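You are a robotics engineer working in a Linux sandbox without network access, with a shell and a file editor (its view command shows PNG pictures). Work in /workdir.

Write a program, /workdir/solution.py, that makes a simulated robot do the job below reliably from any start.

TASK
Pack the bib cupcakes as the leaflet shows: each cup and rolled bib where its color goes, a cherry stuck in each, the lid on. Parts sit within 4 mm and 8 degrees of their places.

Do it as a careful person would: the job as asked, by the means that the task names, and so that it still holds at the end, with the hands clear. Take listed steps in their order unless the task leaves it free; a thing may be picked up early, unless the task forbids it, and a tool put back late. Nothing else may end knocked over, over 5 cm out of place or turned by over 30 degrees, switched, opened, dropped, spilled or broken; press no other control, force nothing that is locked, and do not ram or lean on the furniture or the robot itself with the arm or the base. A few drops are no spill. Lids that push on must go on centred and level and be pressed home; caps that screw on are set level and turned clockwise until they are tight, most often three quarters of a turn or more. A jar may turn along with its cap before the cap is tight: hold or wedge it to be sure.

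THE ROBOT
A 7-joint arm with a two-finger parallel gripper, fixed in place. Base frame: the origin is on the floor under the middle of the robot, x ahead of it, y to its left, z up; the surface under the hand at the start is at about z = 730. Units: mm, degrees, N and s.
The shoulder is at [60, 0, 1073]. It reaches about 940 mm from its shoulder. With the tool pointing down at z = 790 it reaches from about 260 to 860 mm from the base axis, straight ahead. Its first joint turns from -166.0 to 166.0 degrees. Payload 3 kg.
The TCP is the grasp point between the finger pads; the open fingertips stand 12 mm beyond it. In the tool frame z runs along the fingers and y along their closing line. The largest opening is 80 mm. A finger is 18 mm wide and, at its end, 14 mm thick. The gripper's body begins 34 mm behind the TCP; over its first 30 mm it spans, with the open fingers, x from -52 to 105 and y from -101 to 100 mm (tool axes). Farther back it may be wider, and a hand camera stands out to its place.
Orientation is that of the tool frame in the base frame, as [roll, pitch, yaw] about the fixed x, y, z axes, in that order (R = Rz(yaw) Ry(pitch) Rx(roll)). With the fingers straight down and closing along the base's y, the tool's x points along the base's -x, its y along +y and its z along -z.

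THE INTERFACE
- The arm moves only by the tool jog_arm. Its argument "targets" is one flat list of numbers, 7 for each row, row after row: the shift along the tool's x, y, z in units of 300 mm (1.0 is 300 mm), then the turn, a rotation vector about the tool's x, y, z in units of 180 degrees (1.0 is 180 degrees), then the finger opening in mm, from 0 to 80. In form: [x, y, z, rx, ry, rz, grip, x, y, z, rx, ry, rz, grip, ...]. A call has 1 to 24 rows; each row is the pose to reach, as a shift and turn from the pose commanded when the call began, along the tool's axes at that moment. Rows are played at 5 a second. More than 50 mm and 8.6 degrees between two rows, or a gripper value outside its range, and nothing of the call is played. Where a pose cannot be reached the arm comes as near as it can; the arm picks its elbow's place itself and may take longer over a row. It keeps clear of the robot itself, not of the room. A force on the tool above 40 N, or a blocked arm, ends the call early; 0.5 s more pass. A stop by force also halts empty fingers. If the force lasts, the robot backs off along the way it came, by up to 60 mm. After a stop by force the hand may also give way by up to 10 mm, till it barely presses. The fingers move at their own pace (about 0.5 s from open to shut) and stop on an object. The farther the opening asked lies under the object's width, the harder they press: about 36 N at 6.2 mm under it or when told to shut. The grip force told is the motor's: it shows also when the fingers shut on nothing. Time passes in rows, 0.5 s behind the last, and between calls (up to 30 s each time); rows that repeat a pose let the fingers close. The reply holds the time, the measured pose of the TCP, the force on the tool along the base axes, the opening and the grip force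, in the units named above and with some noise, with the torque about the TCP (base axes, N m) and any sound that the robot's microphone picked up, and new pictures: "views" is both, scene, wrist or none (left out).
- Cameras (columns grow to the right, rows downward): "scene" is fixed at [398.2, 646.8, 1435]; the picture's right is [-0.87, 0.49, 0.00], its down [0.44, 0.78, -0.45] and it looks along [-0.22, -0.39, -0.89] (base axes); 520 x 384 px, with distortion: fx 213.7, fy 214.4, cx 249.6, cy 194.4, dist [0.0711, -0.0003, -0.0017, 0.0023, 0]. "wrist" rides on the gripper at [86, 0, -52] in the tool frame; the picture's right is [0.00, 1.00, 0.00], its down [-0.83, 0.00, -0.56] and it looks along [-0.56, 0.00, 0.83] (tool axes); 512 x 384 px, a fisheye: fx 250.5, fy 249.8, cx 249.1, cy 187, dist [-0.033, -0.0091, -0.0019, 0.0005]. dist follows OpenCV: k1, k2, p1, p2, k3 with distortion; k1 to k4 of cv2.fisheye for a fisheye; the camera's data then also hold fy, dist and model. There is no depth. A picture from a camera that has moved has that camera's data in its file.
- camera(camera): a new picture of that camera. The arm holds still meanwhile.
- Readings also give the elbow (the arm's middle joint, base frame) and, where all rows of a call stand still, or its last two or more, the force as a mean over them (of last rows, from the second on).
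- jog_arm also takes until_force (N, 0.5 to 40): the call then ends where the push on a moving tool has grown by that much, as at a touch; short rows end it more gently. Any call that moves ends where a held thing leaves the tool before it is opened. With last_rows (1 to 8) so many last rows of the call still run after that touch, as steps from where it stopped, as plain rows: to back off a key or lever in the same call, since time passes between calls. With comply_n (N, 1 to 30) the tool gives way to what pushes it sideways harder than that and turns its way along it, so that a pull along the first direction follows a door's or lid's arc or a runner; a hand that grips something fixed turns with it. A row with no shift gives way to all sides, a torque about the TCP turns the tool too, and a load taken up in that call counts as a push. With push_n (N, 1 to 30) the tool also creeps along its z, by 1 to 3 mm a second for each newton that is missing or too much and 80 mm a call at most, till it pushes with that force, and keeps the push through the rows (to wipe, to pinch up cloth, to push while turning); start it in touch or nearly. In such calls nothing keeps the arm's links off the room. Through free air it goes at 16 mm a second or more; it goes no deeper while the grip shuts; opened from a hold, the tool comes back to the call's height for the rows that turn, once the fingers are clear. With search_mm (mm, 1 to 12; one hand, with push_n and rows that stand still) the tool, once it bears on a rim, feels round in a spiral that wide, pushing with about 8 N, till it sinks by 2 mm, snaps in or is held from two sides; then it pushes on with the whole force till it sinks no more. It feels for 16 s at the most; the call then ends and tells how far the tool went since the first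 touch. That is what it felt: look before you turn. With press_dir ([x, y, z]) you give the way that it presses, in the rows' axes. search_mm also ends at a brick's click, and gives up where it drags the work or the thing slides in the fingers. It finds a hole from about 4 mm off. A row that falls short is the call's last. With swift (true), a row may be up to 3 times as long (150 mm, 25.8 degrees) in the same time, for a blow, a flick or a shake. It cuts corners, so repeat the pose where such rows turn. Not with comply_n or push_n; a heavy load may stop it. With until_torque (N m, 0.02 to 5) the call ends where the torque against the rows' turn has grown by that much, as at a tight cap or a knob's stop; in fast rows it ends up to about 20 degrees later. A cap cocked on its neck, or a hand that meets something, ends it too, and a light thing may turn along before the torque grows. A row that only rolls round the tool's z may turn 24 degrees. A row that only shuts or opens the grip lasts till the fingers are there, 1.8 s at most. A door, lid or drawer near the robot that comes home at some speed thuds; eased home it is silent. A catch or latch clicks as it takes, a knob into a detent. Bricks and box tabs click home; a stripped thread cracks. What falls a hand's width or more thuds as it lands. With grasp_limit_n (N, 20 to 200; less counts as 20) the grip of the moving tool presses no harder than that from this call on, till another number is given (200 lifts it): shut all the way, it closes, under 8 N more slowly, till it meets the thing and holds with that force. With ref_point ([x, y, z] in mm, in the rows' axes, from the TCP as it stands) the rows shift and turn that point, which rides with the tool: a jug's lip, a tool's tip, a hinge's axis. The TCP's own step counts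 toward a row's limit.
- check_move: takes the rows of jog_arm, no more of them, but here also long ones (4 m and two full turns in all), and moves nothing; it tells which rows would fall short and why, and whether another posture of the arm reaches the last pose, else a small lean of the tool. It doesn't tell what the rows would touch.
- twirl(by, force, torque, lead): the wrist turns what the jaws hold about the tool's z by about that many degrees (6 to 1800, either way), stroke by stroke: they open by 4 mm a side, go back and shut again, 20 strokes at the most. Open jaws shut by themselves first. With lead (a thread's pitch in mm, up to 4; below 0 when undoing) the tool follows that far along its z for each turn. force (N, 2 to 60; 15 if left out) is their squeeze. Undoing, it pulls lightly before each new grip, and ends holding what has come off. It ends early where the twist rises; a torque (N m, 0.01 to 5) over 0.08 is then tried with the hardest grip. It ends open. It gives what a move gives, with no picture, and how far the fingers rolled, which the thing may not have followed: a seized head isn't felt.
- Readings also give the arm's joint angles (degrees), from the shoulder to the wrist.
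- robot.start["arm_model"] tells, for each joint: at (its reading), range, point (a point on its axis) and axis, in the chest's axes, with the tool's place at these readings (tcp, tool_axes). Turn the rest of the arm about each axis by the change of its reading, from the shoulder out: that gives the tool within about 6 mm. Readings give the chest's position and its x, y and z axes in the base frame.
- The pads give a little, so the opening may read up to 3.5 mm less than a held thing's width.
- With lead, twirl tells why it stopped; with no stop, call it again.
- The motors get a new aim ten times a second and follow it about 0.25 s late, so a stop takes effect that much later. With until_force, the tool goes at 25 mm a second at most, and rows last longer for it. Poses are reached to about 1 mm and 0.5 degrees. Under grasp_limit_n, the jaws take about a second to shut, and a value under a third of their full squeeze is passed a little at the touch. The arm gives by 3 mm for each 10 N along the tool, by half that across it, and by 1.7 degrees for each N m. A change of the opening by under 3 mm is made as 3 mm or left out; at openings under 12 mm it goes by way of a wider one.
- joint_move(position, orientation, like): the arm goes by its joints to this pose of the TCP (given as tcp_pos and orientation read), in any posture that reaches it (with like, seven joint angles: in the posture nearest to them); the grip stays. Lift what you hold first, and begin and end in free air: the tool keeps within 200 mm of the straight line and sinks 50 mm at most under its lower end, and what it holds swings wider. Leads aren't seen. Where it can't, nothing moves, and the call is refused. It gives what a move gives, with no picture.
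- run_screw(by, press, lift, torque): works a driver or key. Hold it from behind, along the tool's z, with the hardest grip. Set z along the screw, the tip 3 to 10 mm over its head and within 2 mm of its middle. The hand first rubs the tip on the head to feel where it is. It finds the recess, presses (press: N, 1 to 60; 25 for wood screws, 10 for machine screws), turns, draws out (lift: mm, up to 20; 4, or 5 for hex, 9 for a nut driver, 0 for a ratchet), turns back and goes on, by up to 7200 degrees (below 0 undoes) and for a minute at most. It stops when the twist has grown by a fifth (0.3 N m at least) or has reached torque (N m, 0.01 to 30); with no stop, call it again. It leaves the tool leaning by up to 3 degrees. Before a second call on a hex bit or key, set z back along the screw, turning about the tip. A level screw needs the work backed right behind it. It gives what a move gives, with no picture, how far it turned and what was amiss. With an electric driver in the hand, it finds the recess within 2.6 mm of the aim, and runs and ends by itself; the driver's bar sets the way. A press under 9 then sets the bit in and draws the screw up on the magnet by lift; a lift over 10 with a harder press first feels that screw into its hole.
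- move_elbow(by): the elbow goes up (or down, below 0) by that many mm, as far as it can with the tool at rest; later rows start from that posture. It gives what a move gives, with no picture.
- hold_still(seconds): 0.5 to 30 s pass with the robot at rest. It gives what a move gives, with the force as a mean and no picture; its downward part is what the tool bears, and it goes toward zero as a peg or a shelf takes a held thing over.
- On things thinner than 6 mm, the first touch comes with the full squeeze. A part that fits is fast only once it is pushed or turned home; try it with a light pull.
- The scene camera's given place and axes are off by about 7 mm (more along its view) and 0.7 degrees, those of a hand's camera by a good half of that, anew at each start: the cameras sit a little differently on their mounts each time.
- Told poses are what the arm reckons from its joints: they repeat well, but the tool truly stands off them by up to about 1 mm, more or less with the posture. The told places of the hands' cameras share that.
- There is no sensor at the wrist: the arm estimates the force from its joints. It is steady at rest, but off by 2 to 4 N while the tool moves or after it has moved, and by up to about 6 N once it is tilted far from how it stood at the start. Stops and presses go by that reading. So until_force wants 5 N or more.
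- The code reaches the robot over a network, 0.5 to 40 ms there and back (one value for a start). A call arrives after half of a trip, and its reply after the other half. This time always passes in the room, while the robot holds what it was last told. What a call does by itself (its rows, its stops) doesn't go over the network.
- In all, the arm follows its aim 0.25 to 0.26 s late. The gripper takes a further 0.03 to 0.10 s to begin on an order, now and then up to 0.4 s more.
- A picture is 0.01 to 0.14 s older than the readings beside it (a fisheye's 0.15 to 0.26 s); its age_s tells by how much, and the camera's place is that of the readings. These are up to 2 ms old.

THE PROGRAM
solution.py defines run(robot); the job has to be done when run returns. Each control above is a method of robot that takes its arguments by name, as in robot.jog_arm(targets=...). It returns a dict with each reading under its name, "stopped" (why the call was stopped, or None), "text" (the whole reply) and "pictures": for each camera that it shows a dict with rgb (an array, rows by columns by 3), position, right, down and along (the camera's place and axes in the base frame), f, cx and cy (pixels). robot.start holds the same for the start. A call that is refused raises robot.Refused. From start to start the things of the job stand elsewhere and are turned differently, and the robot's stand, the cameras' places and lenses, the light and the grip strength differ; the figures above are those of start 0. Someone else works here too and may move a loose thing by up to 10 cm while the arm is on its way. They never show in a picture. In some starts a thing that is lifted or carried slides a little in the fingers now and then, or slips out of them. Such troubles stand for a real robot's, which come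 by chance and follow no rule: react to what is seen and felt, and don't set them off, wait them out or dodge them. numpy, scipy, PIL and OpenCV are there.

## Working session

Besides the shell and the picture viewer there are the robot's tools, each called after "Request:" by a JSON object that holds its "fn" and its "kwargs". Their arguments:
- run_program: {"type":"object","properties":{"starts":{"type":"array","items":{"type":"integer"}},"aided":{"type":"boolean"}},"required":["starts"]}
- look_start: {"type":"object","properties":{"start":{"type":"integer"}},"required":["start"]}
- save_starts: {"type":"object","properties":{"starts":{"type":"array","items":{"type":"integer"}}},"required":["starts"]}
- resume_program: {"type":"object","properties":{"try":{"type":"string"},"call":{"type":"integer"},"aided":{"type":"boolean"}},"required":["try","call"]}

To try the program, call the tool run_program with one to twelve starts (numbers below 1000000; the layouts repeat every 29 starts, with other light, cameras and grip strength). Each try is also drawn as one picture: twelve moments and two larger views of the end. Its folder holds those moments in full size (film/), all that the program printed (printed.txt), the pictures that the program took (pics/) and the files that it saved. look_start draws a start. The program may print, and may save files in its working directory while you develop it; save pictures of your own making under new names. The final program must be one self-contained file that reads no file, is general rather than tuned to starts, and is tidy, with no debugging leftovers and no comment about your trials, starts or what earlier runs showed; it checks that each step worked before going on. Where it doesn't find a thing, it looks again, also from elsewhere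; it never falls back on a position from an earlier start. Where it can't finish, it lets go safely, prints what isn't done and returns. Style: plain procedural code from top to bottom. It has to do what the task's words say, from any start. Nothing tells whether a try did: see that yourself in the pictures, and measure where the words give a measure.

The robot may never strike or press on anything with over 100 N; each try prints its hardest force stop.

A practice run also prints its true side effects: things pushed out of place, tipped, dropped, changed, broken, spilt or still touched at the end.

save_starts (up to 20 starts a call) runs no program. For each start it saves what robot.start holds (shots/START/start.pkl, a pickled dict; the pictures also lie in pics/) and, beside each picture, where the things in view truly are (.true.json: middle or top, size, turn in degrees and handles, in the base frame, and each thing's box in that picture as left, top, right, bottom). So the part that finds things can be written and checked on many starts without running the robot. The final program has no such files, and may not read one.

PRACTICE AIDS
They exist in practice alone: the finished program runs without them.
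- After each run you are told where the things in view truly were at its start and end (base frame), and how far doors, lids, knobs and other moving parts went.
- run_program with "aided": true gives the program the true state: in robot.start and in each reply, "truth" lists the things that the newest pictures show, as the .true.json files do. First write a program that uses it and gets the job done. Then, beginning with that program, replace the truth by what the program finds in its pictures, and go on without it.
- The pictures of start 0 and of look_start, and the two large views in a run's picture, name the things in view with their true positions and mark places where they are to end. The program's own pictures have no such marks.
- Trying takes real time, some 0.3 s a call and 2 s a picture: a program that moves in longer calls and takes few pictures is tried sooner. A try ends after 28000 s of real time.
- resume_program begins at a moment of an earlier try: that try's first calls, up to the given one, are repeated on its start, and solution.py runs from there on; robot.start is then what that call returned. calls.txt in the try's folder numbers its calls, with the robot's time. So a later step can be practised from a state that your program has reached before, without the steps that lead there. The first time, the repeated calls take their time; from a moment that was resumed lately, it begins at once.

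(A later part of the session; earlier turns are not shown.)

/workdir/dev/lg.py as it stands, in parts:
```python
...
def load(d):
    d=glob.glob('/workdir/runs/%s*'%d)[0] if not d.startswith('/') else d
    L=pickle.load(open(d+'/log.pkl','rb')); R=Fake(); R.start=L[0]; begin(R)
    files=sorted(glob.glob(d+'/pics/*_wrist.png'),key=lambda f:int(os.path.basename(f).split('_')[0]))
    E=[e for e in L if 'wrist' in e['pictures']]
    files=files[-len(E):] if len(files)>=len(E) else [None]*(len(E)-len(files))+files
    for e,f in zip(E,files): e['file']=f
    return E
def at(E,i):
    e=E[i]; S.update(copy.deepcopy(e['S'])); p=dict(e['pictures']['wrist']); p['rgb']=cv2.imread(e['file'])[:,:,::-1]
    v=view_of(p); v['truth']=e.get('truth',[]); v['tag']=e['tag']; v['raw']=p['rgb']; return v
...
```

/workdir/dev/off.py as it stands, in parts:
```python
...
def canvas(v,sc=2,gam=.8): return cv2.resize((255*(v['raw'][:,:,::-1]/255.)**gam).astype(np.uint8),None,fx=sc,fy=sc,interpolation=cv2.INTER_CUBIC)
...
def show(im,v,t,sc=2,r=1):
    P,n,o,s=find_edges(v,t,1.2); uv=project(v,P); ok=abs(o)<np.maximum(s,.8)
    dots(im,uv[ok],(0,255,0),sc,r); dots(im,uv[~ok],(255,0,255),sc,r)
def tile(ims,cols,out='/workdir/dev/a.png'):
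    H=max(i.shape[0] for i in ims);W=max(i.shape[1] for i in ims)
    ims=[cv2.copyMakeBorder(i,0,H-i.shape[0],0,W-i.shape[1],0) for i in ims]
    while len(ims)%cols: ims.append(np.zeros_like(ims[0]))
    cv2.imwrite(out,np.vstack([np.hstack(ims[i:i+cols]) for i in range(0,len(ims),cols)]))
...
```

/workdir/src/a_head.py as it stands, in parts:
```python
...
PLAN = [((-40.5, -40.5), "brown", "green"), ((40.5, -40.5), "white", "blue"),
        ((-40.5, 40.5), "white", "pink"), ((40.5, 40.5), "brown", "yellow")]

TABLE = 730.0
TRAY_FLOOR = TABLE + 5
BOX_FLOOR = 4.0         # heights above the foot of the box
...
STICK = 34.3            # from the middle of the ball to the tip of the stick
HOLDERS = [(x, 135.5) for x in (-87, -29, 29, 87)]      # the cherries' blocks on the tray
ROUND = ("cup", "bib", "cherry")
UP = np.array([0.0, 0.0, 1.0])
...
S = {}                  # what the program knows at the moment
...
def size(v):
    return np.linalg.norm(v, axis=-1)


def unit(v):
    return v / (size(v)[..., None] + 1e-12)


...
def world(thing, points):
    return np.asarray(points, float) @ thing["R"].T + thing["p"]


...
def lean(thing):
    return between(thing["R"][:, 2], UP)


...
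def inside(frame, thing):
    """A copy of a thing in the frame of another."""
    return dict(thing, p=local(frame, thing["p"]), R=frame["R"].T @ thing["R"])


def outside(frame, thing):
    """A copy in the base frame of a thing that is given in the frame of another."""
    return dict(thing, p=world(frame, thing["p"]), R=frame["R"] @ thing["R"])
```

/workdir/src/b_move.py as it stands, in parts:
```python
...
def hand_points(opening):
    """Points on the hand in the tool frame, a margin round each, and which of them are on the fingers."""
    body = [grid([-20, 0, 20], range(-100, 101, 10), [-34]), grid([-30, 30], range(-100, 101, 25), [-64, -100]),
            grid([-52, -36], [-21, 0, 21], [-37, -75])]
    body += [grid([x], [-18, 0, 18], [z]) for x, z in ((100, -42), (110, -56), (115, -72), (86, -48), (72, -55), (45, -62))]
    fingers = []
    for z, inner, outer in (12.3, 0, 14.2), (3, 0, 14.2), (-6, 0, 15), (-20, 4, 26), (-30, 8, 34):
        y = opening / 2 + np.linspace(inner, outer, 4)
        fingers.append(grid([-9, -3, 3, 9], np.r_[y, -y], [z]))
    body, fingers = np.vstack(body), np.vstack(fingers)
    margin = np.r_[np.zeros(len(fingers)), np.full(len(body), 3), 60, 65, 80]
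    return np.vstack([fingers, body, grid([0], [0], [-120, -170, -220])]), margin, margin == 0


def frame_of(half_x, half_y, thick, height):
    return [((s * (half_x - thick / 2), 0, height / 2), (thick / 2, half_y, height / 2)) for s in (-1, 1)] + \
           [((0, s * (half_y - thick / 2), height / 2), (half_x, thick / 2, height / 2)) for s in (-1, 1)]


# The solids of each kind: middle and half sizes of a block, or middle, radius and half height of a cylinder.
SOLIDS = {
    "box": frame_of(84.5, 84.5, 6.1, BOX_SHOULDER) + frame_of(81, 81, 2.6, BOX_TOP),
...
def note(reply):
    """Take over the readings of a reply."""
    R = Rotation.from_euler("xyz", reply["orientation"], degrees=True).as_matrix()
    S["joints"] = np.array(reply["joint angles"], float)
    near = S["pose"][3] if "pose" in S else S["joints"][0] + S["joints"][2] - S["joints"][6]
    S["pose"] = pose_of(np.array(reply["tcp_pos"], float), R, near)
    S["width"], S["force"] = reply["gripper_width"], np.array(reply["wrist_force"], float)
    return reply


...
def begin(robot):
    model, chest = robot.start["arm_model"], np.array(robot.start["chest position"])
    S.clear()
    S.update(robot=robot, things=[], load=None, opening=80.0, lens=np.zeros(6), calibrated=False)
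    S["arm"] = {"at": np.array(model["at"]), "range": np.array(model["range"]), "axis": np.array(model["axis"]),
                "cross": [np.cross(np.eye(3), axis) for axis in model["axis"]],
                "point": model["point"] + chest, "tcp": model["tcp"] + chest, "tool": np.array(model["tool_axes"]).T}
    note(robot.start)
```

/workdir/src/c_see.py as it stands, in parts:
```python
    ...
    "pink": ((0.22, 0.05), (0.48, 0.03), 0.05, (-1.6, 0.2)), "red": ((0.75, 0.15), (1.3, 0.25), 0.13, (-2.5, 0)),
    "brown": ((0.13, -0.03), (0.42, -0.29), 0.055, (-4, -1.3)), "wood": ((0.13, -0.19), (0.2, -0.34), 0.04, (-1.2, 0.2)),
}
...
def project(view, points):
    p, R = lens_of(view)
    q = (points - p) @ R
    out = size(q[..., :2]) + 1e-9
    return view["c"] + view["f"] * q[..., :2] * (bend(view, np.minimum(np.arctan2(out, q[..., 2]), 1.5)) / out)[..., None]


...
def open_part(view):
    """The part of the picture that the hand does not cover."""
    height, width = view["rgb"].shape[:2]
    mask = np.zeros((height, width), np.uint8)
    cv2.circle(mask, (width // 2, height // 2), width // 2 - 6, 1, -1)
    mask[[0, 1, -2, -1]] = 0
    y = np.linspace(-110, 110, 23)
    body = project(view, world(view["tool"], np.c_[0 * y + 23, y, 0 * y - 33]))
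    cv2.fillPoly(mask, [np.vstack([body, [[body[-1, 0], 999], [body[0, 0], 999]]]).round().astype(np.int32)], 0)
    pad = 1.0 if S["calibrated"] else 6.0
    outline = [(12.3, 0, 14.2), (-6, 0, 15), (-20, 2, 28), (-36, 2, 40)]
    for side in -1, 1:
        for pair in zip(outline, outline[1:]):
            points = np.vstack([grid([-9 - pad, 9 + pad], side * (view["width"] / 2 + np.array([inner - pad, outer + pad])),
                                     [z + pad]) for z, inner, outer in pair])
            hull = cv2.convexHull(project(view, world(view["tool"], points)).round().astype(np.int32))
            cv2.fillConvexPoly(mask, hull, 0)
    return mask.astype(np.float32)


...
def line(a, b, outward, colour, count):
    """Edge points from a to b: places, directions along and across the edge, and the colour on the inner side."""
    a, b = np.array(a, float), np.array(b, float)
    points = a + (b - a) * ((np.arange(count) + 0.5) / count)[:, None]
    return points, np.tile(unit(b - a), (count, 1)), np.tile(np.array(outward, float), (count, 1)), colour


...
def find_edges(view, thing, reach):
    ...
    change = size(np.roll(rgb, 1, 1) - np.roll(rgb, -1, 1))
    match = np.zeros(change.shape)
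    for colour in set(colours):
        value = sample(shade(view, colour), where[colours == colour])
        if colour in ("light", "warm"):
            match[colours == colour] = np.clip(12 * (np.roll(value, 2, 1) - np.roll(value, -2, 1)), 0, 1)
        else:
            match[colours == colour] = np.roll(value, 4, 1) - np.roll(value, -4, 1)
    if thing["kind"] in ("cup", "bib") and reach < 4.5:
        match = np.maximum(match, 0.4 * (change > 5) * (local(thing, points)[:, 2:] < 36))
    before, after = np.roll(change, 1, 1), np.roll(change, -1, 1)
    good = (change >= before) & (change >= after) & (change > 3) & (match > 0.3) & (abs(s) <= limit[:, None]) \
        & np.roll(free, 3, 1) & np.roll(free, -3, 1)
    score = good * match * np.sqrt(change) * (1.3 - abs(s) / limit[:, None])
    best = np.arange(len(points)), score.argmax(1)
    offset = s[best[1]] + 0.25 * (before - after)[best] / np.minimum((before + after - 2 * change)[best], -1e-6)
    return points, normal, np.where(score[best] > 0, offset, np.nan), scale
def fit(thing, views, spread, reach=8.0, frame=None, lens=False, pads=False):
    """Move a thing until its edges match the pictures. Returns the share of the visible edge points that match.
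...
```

View /workdir/dev/a.png

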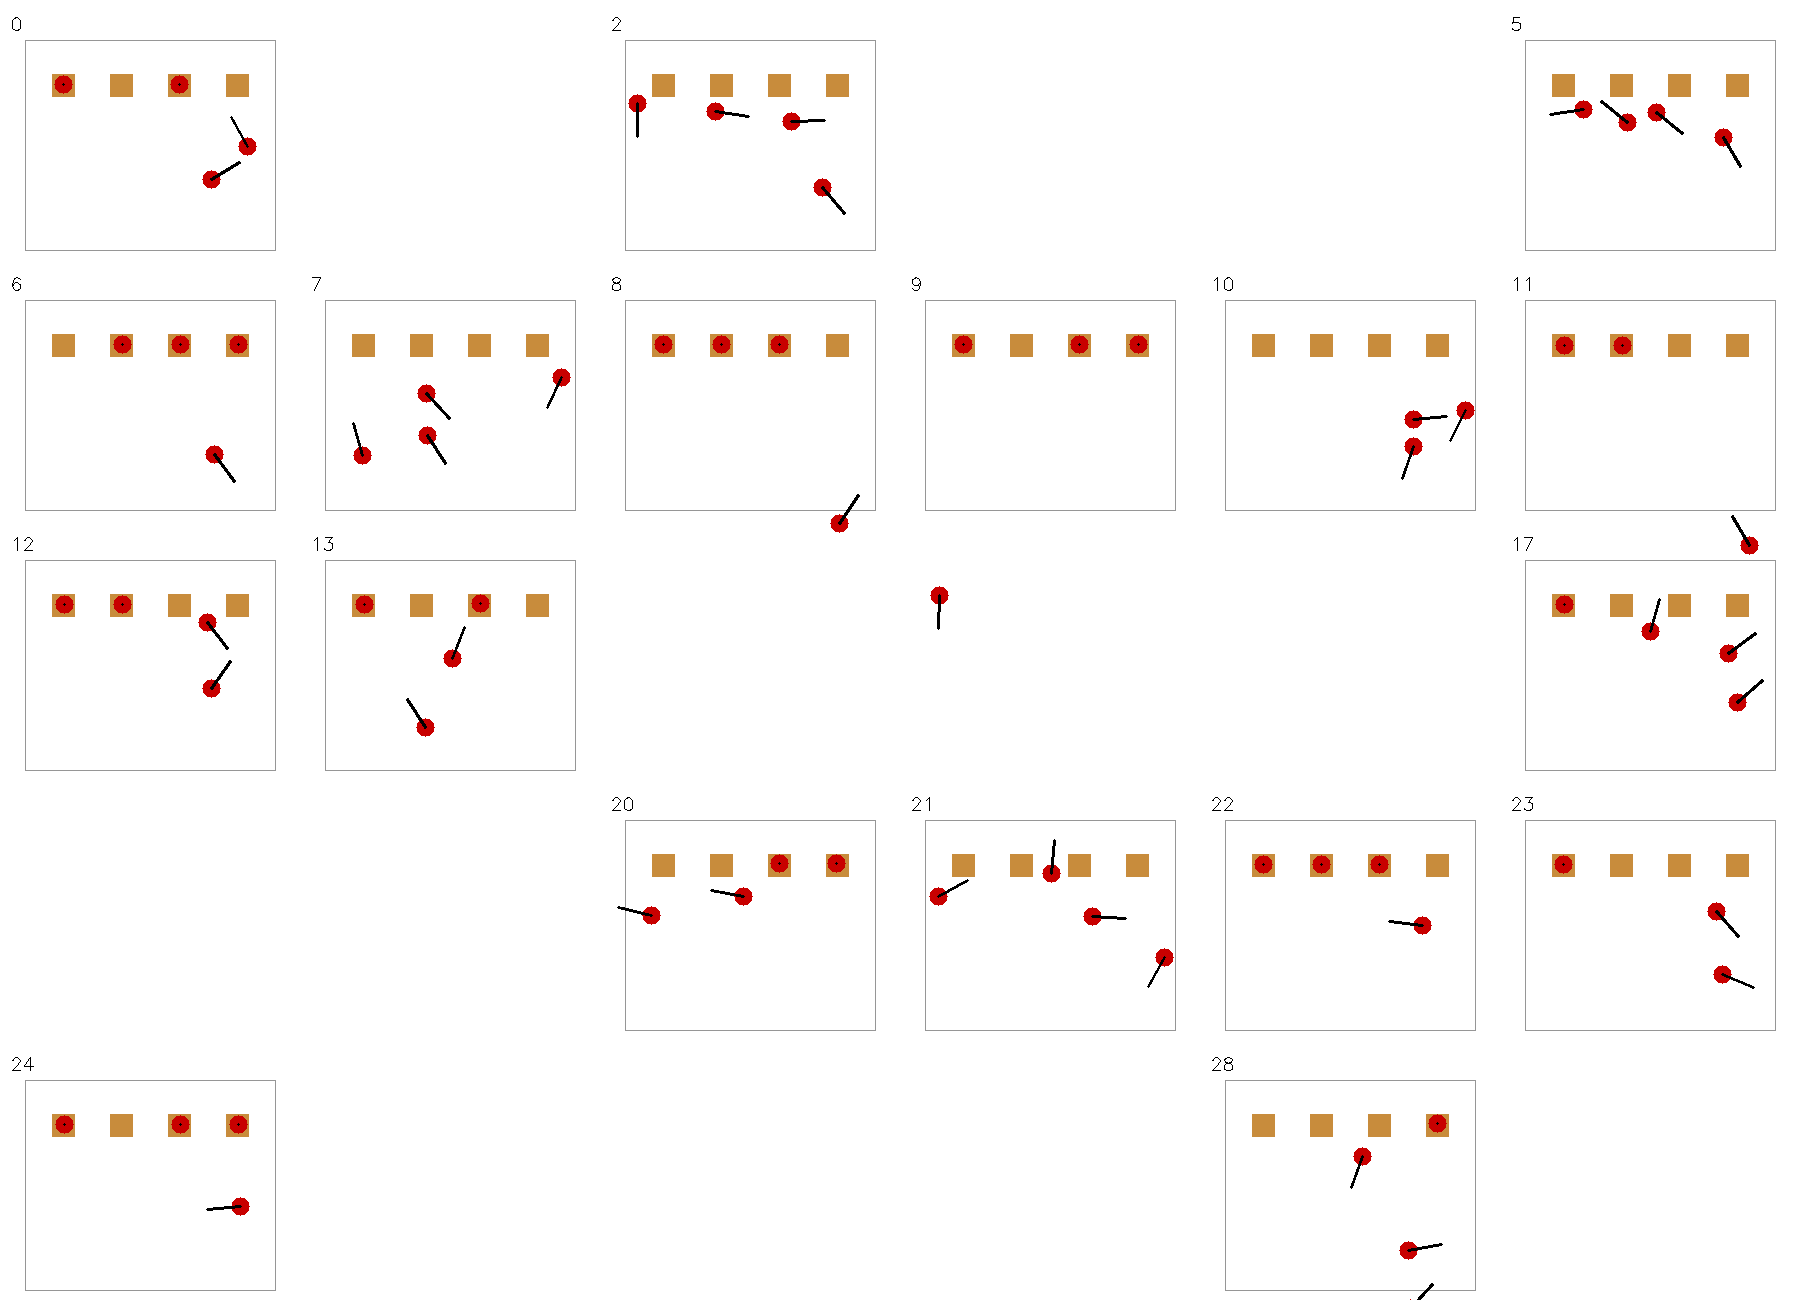

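```bash
cd /workdir
python - <<'E'
s=open('src/a_head.py').read()
s=s.replace('''
TABLE = 730.0''','''TASKS = [("insert", None, (0, 0))] + [("cup", cup, place) for place, cup, _ in PLAN] \\
    + [("bib", bib, place) for place, _, bib in PLAN] + [("cherry", "red", place) for place, _, _ in PLAN] \\
    + [("lid", None, (0, 0))]

TABLE = 730.0''',1)
s=s.replace('''HOLDERS = [''','''TIPS = 12.3             # from the TCP to the ends of the fingers
HOLDERS = [''',1)
open('src/a_head.py','w').write(s)

s=open('src/b_move.py').read()
s=s.replace("for z, inner, outer in (12.3, 0, 14.2), (3, 0, 14.2)","for z, inner, outer in (TIPS, 0, 14.2), (8, 0, 14.2), (3, 0, 14.2)")
s=s.replace('''    S["width"], S["force"] = reply["gripper_width"], np.array(reply["wrist_force"], float)
''','''    S["width"], S["squeeze"] = reply["gripper_width"], reply["grasp_force"]
''')
s=s.replace("lens=np.zeros(6), calibrated=False)","lens=np.zeros(6), calibrated=False, front=False,\n             lost=None)")
open('src/b_move.py','w').write(s)

s=open('src/c_see.py').read()
s=s.replace("outline = [(12.3, 0, 14.2)","outline = [(TIPS, 0, 14.2)")
s=s.replace('"wood": ((0.13, -0.19), (0.2, -0.34), 0.04, (-1.2, 0.2))','"wood": ((0.13, -0.19), (0.2, -0.34), 0.04, (-1.9, 0.2))')
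s=s.replace('''                  for s in (-1, 1)]
    return parts
''','''                  for s in (-1, 1)]
        out = unit(np.cross(side, eye + UP * STICK))
        tip = 1.6 * out * np.sign(-out[2]) - UP * (STICK - 1.6)
        parts.append(line(tip - 0.4 * side, tip + 0.4 * side, -UP, "wood", 8))
    return parts
''')
s=s.replace('if thing["kind"] in ("cup", "bib") and reach < 4.5:','if thing["kind"] in ROUND and reach < 4.5:')
open('src/c_see.py','w').write(s)
E
cd dev; cat > q12.py <<'E'
from lg import *
ims=[]
for run,pics in (('024_start70',(48,49,54,55,73,83)),('024_start60',(55,)),('022_start64',(53,58,63))):
    E=load(run)
    for i in pics:
        v=at(E,i); held=outside(v['tool'],S['load']); p0=inside(v['tool'],held)
        q=fit(held,[v],[1.5,0.5,1.5,5,4,5],4,v['tool']); l=inside(v['tool'],held)
        T=min([t for t in v['truth'] if 'cherry' in t['name']],key=lambda t:size(t['centre']-held['p']))
        print(i,'%.2f'%q,'was',p0['p'],p0['R'][0,2].round(2),'now',l['p'],l['R'][:2,2].round(2).tolist(),'err',world(held,-UP*12.7)-T['centre'],'lean %.1f/%d'%(lean(held),T['tilt']))
        sc=3;h=60;im=canvas(v,sc,.7); show(im,v,held,sc,1); c=project(v,world(held,-UP*12)).astype(int)
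        ims.append(cv2.copyMakeBorder(im,h*sc,h*sc,h*sc,h*sc,0)[c[1]*sc:(c[1]+2*h)*sc,(c[0]+h//2)*sc:(c[0]+h+h//2)*sc][::-1,::-1].copy())
tile(ims,10)
E
python q12.py
```

```text
48 0.96 was [ 0.  -0.1  1.9] 0.0 now [ 1.3 -0.   0. ] [-0.07, -0.05] err [ 1.3 -1.8  2.2] lean 7.4/6
49 0.96 was [0.9 0.  0.3] -0.0 now [ 1.7  0.1 -0. ] [0.05, -0.05] err [ 0.4 -1.3  2.7] lean 3.1/3
54 0.98 was [-0.1 -0.   2.8] 0.0 now [-0.7 -0.   1. ] [-0.04, 0.08] err [ 1.1 -2.5  1.7] lean 5.2/5
55 0.79 was [-1.2 -0.1  1.3] 0.21 now [-0.4 -0.1  0.3] [0.18, 0.08] err [-0.7  2.6  1.8] lean 2.5/21
73 0.92 was [-4.8  0.   5.5] -0.62 now [-3.7 -0.1  4.2] [-0.65, 0.01] err [ 2.2 -1.5  0.3] lean 2.2/1
83 0.98 was [-5.   0.   6.4] -0.62 now [-4.1 -0.1  5.3] [-0.62, 0.01] err [ 0.7 -0.1  0.7] lean 0.7/3
55 0.96 was [-5.5 -0.   6.8] -0.62 now [-4.1  0.3  5.9] [-0.61, 0.01] err [-1.1  0.7  0.6] lean 1.1/1
53 0.96 was [ 0.1 -0.   1.9] 0.01 now [ 0.1 -0.4  0.8] [0.03, -0.04] err [0.  0.2 1.1] lean 3.0/3
58 1.00 was [0.2 0.  1.8] 0.0 now [1.1 0.1 0.6] [0.05, -0.05] err [-0.4 -0.2  2.2] lean 4.1/3
63 0.98 was [-0.3 -0.   2.3] -0.0 now [ 1.3 -0.1  0.8] [0.05, -0.03] err [0.2 0.4 1.4] lean 3.6/3
```

View /workdir/dev/a.png

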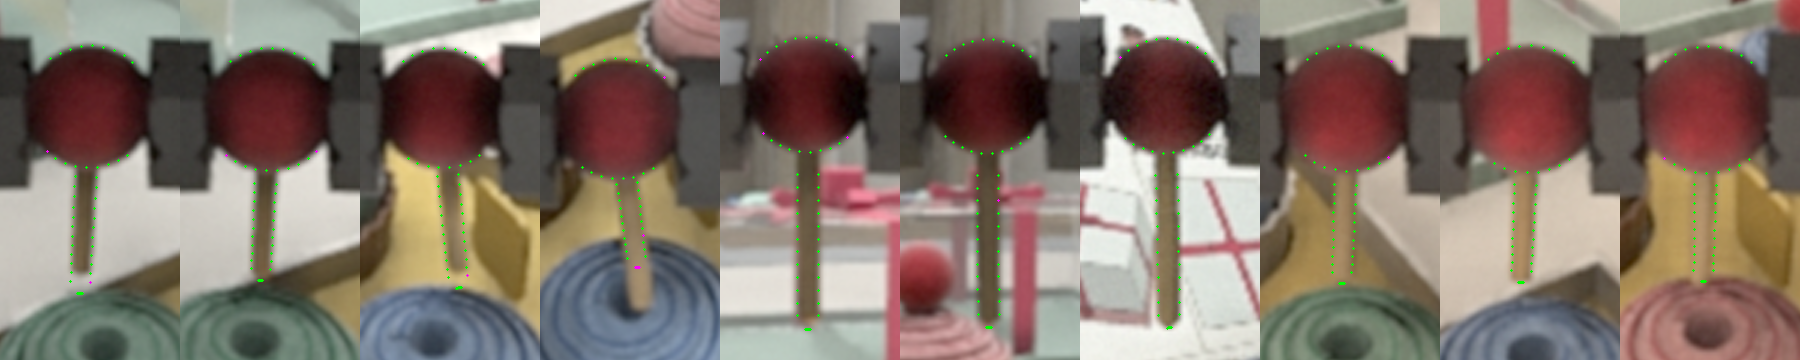

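```bash
cd /workdir; ls; ls dev; wc -l src/*.py dev/hook.py; cat dev/mk.sh; cat src/a_head.py src/b_move.py
```

```text
dev
pics
runs
shots
solution.py
src
start0
a.png
b.png
base.py
base2.py
c.png
cal.pkl
col.pkl
collect.py
crop.py
d.png
hook.py
k1.py
kin.py
lg.py
lm.py
m_scene0.png
m_scene1.png
m_scene2.png
m_scene3.png
m_wrist0.png
m_wrist1.png
m_wrist2.png
m_wrist3.png
mk.sh
mm.py
mont.py
off.py
p1.py
p2.py
p3.py
p4.py
p5.py
p6.py
prof.pkl
q1.py
q10.py
q11.py
q12.py
q2.py
q3.py
q4.py
q5.py
q6.py
q7.py
q8.py
q9.py
r1.py
r2.py
rec.py
sol.py
src_ctx2
src_ctx3
t1.py
t2.py
t3.py
t4.py
t5.py
t6.py
t7.py
t8.py
tab.py
vis.py
x1.py
x2.py
  145 src/a_head.py
  231 src/b_move.py
  363 src/c_see.py
  274 src/d_find.py
  363 src/e_job.py
   71 dev/hook.py
 1447 total
#!/bin/bash
# mk.sh [clean]: build solution.py from src (with the dev hook unless "clean")
cd /workdir; if [ "$1" = clean ]; then cat src/*.py > solution.py; else cat src/*.py dev/hook.py > solution.py; fi; python -m pyflakes solution.py 2>/dev/null | head; python -c "import ast;ast.parse(open('/workdir/solution.py').read())"; wc -l solution.py
"""Pack the bib cupcakes: insert, four cups, four rolled bibs, four cherries, lid.

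Units are mm, degrees and N. A tool pose is [x, y, z, heading, tilt, roll]. A thing is a dict with its
kind, its colour, its place p and its axes R. The place is the middle of its foot (of the ball, for a cherry).
"""
import functools
import itertools

import cv2
import numpy as np
from scipy.spatial.transform import Rotation

# The leaflet's plan, seen from the heart on the box: place in the box (x right, y back), cup, bib.
PLAN = [((-40.5, -40.5), "brown", "green"), ((40.5, -40.5), "white", "blue"),
        ((-40.5, 40.5), "white", "pink"), ((40.5, 40.5), "brown", "yellow")]
TASKS = [("insert", None, (0, 0))] + [("cup", cup, place) for place, cup, _ in PLAN] \
    + [("bib", bib, place) for place, _, bib in PLAN] + [("cherry", "red", place) for place, _, _ in PLAN] \
    + [("lid", None, (0, 0))]

TABLE = 730.0
TRAY_FLOOR = TABLE + 5
BOX_FLOOR = 4.0         # heights above the foot of the box
BOX_SHOULDER = 22.0
BOX_TOP = 36.0
PLATE = 20.0            # top of the insert's plate above its foot
BALL = 8.8              # radius of a cherry
STICK = 34.3            # from the middle of the ball to the tip of the stick
TIPS = 12.3             # from the TCP to the ends of the fingers
HOLDERS = [(x, 135.5) for x in (-87, -29, 29, 87)]      # the cherries' blocks on the tray
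ROUND = ("cup", "bib", "cherry")

UP = np.array([0.0, 0.0, 1.0])
FLIP = np.diag([-1.0, 1.0, -1.0])

S = {}                  # what the program knows at the moment


class Trouble(Exception):
    """A step did not work out."""


# ---------------------------------------------------------------- geometry

def turn(vector):
    return Rotation.from_rotvec(vector, degrees=True).as_matrix()


def rz(angle):
    c, s = np.cos(np.radians(angle)), np.sin(np.radians(angle))
    return np.array([[c, -s, 0], [s, c, 0], [0, 0, 1]])


def way(angle):
    return rz(angle)[:, 0]


def bearing(v):
    return np.degrees(np.arctan2(v[1], v[0]))


def wrap(angle, period=360):
    return (angle + period / 2) % period - period / 2


def size(v):
    return np.linalg.norm(v, axis=-1)


def unit(v):
    return v / (size(v)[..., None] + 1e-12)


def between(a, b):
    return np.degrees(np.arccos(np.clip(unit(a) @ unit(b), -1, 1)))


def align(a, b):
    """The shortest turn that takes direction a to direction b."""
    axis = np.cross(a, b)
    return turn(between(a, b) * (unit(axis) if size(axis) > 1e-9 else way(bearing(a) + 90)))


def grid(*values):
    return np.array(list(itertools.product(*values)), float)


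def make(kind, p, R=np.eye(3), colour=None):
    return {"kind": kind, "colour": colour, "p": np.array(p, float), "R": np.array(R, float)}


def world(thing, points):
    return np.asarray(points, float) @ thing["R"].T + thing["p"]


def local(thing, points):
    return (np.asarray(points, float) - thing["p"]) @ thing["R"]


def lean(thing):
    return between(thing["R"][:, 2], UP)


def yaw(thing):
    return bearing(thing["R"][:, 0])


def name(thing):
    return " ".join(filter(None, [thing["colour"] if thing["kind"] in ("cup", "bib") else None, thing["kind"]]))


def axes(pose):
    """The tool's axes. The camera trails the heading; a positive tilt points the fingers along it."""
    return rz(pose[3]) @ turn([pose[5], -pose[4], 0]) @ FLIP


def pose_of(p, R, near=None):
    """The pose of a tool frame, with the heading wound to where the last joint has room."""
    near = bearing(p) + 45 if near is None else near
    q = Rotation.from_matrix(R @ FLIP).as_quat()
    heading = near + wrap(2 * np.degrees(np.arctan2(q[2], q[3])) - near)
    swing = Rotation.from_matrix(rz(-heading) @ R @ FLIP).as_rotvec(degrees=True)
    return np.r_[p, heading, -swing[1], swing[0]]


def aimed(p, heading, tilt=0.0, roll=0.0):
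    return pose_of(p, axes([0, 0, 0, heading, tilt, roll]))


def shifted(pose, by):
    return pose + np.r_[by, 0, 0, 0]


def tool_at(pose):
    return make("tool", pose[:3], axes(pose))


def inside(frame, thing):
    """A copy of a thing in the frame of another."""
    return dict(thing, p=local(frame, thing["p"]), R=frame["R"].T @ thing["R"])


def outside(frame, thing):
    """A copy in the base frame of a thing that is given in the frame of another."""
    return dict(thing, p=world(frame, thing["p"]), R=frame["R"] @ thing["R"])


# ---------------------------------------------------------------- the arm and the room it needs

# Least room to the joints' limits, least bend of the elbow and of the wrist: from easy postures to tight ones.
EASE = [(5, 34, 14), (4, 31, 4), (3, 28, -20)]


def arm(joints):
    """Place, axes and Jacobian of the tool at these joint angles."""
    model = S["arm"]
    R, shift, lines, points = np.eye(3), np.zeros(3), [], []
    for axis, cross, point, angle in zip(model["axis"], model["cross"], model["point"],
                                         np.radians(joints - model["at"])):
        lines.append(R @ axis)
        points.append(R @ point + shift)
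        r = np.eye(3) + np.sin(angle) * cross + (1 - np.cos(angle)) * cross @ cross
        shift, R = shift + R @ (point - r @ point), R @ r
    p, lines = R @ model["tcp"] + shift, np.array(lines)
    return p, R @ model["tool"], np.vstack([np.cross(lines, p - np.array(points)).T, 200 * lines.T])


def posture(joints):
    low, high = S["arm"]["range"].T
    return np.array([np.minimum(joints - low, high - joints).min(), joints[3], joints[5]])


def follow(joints, poses, ease):
    """The joint angles after following the poses; None if the arm gets tighter on the way than ease allows."""
    least = np.minimum(ease, posture(joints) - 3)
    for pose in poses:
        goal = axes(pose)
        for _ in range(6):
            p, R, J = arm(joints)
            miss = np.r_[pose[:3] - p, 200 * Rotation.from_matrix(goal @ R.T).as_rotvec()]
            if size(miss) < 1:
                break
            joints = joints + np.degrees(J.T @ np.linalg.solve(J @ J.T + 25 * np.eye(6), miss))
        if size(miss) >= 1 or (posture(joints) < least).any():
            return None
    return joints if (posture(joints) >= ease).all() else None


@functools.lru_cache
def hand_points(opening):
    """Points on the hand in the tool frame, a margin round each, and which of them are on the fingers."""
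    body = [grid([-20, 0, 20], range(-100, 101, 10), [-34]), grid([-30, 30], range(-100, 101, 25), [-64, -100]),
            grid([-52, -36], [-21, 0, 21], [-37, -75])]
    body += [grid([x], [-18, 0, 18], [z]) for x, z in ((100, -42), (110, -56), (115, -72), (86, -48), (72, -55), (45, -62))]
    fingers = []
    for z, inner, outer in (TIPS, 0, 14.2), (8, 0, 14.2), (3, 0, 14.2), (-6, 0, 15), (-20, 4, 26), (-30, 8, 34):
        y = opening / 2 + np.linspace(inner, outer, 4)
        fingers.append(grid([-9, -3, 3, 9], np.r_[y, -y], [z]))
    body, fingers = np.vstack(body), np.vstack(fingers)
    margin = np.r_[np.zeros(len(fingers)), np.full(len(body), 3), 60, 65, 80]
    return np.vstack([fingers, body, grid([0], [0], [-120, -170, -220])]), margin, margin == 0


def frame_of(half_x, half_y, thick, height):
    return [((s * (half_x - thick / 2), 0, height / 2), (thick / 2, half_y, height / 2)) for s in (-1, 1)] + \
           [((0, s * (half_y - thick / 2), height / 2), (half_x, thick / 2, height / 2)) for s in (-1, 1)]


# The solids of each kind: middle and half sizes of a block, or middle, radius and half height of a cylinder.
SOLIDS = {
    "box": frame_of(84.5, 84.5, 6.1, BOX_SHOULDER) + frame_of(81, 81, 2.6, BOX_TOP),
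    "insert": [((0, 0, 10), (77.2, 77.2, 10)), ((0, 0, 34), (12, 1, 14))],
    "lid": [((0, 0, 39), (84.5, 84.5, 39)), ((0, 0, 87), (8, 8, 9)), ((0, 0, 82), (33, 7, 4)),
            ((0, 0, 82), (7, 33, 4))],
    "cup": [((0, 0, 28.5), (27.5, 9.5)), ((0, 0, 9.5), (24.5, 9.5))],
    "bib": [((0, 0, 23), (24, 23)), ((0, 0, 48.5), (20, 3)), ((0, 0, 53.5), (13, 2.2))],
    "cherry": [((0, 0, 0), (BALL, BALL)), ((0, 0, -STICK / 2), (2, STICK / 2))],
    "tray": [((x, y, 12), (11, 11, 7)) for x, y in HOLDERS] + frame_of(130, 185, 5, 13),
    "leaflet": [((0, 155, -40), (213, 160, 43))],
}


def distance(thing, points):
    """Distance of each point from a thing; below 0 inside it."""
    points, nearest = local(thing, points), np.inf
    for middle, half in SOLIDS[thing["kind"]]:
        d = points - middle
        if len(half) == 2:
            d = np.stack([size(d[..., :2]), d[..., 2]], -1)
        d = abs(d) - half
        nearest = np.minimum(nearest, size(np.maximum(d, 0)) + np.minimum(d.max(-1), 0))
    return nearest


@functools.lru_cache
def corners(kind):
    """Points spread over the outside of a kind of thing, in its own frame."""
    points = []
    for middle, half in SOLIDS[kind]:
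        if len(half) == 2:
            points += [middle + way(a) * half[0] + UP * z for a in range(0, 360, 30) for z in (-half[1], half[1])]
        else:
            points += list(middle + grid(*(np.linspace(-1, 1, 2 + int(h / 10)) for h in half[:2]), [-1, 1]) * half)
    return np.array(points)


def shell(thing):
    return world(thing, corners(thing["kind"]))


def clearance(poses, opening, skip=None, load=None):
    """The least room, up to 30 mm, that the hand has at these poses, with a load given in the tool frame."""
    points, margin, fingers = hand_points(opening)
    if load is not None:
        extra = shell(load)
        points, margin, fingers = np.vstack([points, extra]), np.pad(margin, (0, len(extra))), np.pad(fingers, (0, len(extra)))
    points = np.vstack([points @ axes(pose).T + pose[:3] for pose in poses])
    margin, fingers = np.tile(margin, len(poses)), np.tile(fingers, len(poses))
    room = min(30, (points[:, 2] - margin - TRAY_FLOOR)[~fingers].min())
    for thing in S["things"]:
        low, high = shell(thing).min(0), shell(thing).max(0)
        near = (abs(points - (low + high) / 2) - (high - low) / 2).max(1) < room + margin + 1
        if thing is not skip and near.any():
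            room = min(room, (distance(thing, points[near]) - margin[near]).min())
    return room


def steps(start, stops, length=45.0):
    """Rows of poses from the start through the stops."""
    rows = []
    for stop in stops:
        d = stop - start
        count = int(np.ceil(max(size(d[:3]) / length, (abs(d[3]) + size(d[4:])) / 8, 1e-3)))
        rows += [start + d * (i + 1) / count for i in range(count)]
        start = stop
    return rows


def route(start, joints, goal, opening, load, ease, then=()):
    """Stops of a free way to the goal, and the joint angles at the end of the poses that follow it; or None."""
    need = min(12, clearance([start], opening, load=load) - 1, clearance([goal], opening, load=load) - 1)
    for rise in 0, 40, 110:
        top = max(start[2], goal[2]) + rise
        up, over = (np.r_[pose[:2], top, pose[3:]] for pose in (start, goal))
        middle = (up + over) / 2 * [1, 1, 1, 1, 0, 0]
        reach = np.clip(min(size(up[:2]), size(over[:2])), 480, 620)
        near = [np.r_[unit(pose[:2]) * reach, pose[2:4], 0, 0] for pose in (up, over)]
        for stops in [up, over, goal], [up, middle, over, goal], [up, *near, over, goal]:
            end = follow(joints, steps(start, stops + list(then)), ease)
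            if end is not None and clearance(steps(start, stops, 20), opening, load=load) >= need:
                return stops, end
    return None


def from_easy(poses, ease):
    """The joint angles after following the poses from an easy posture; None if they are out of reach."""
    home = aimed(way(bearing(poses[0])) * 560 + UP * 950, poses[0][3])
    joints = np.array([bearing(home), 5, 0, 125, 0, 45, bearing(home) - home[3]], float)
    return follow(joints, steps(home, poses, 90), ease)


def within_reach(poses, ease):
    return from_easy(poses, ease) is not None


# ---------------------------------------------------------------- moving

def note(reply):
    """Take over the readings of a reply."""
    R = Rotation.from_euler("xyz", reply["orientation"], degrees=True).as_matrix()
    S["joints"] = np.array(reply["joint angles"], float)
    near = S["pose"][3] if "pose" in S else S["joints"][0] + S["joints"][2] - S["joints"][6]
    S["pose"] = pose_of(np.array(reply["tcp_pos"], float), R, near)
    S["width"], S["squeeze"] = reply["gripper_width"], reply["grasp_force"]
    return reply


def play(stops, length=45.0, **options):
    """Move through the stops. Returns why the arm stopped early, or None."""
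    rows = steps(S["pose"], stops, length)
    while rows:
        part, rows = rows[:23], rows[23:]
        p, R, targets = S["pose"][:3], axes(S["pose"]), []
        for pose in part + part[-1:]:
            twist = Rotation.from_matrix(R.T @ axes(pose)).as_rotvec() / np.pi
            targets += [*(R.T @ (pose[:3] - p) / 300), *twist, S["opening"]]
        reply = S["robot"].jog_arm(targets=[float(t) for t in targets], **options)
        S["pose"] = part[-1] if not reply["stopped"] else min(part, key=lambda r: size(r[:3] - reply["tcp_pos"]))
        if note(reply)["stopped"]:
            return reply["stopped"]
    return None


def set_grip(opening, **options):
    S["opening"] = float(opening)
    note(S["robot"].jog_arm(targets=[0, 0, 0, 0, 0, 0, S["opening"]] * 3, **options))


def move(stops):
    """Move through free air."""
    why = play(stops, 45 if S["load"] is None else 30)
    if why:
        raise Trouble("the arm stopped: %s" % why)


def square_up():
    """High over the table, bring the arm back into its plane, from which it drifts as the hand turns."""
    pose = S["pose"]
    if abs(S["joints"][2]) > 15 and S["load"] is None and pose[2] > TABLE + 190:
        joints = from_easy([pose], EASE[1])
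        if joints is not None:
            orientation = Rotation.from_matrix(axes(pose)).as_euler("xyz", degrees=True)
            note(S["robot"].joint_move(position=pose[:3].tolist(), orientation=orientation.tolist(), like=joints.tolist()))


def travel(goals, then=()):
    """Go to the first of the goals to which there is a free way, and from which the given poses can follow."""
    span = S["opening"] if S["load"] is None else S["width"]
    for ease in EASE:
        for goal in goals:
            if clearance([goal], span, load=S["load"]) > 2 and within_reach([goal, *then], ease):
                found = route(S["pose"], S["joints"], goal, span, S["load"], ease, then)
                if found:
                    move(found[0])
                    return True
    return False


def begin(robot):
    model, chest = robot.start["arm_model"], np.array(robot.start["chest position"])
    S.clear()
    S.update(robot=robot, things=[], load=None, opening=80.0, lens=np.zeros(6), calibrated=False, front=False,
             lost=None)
    S["arm"] = {"at": np.array(model["at"]), "range": np.array(model["range"]), "axis": np.array(model["axis"]),
                "cross": [np.cross(np.eye(3), axis) for axis in model["axis"]],
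                "point": model["point"] + chest, "tcp": model["tcp"] + chest, "tool": np.array(model["tool_axes"]).T}
    note(robot.start)
```

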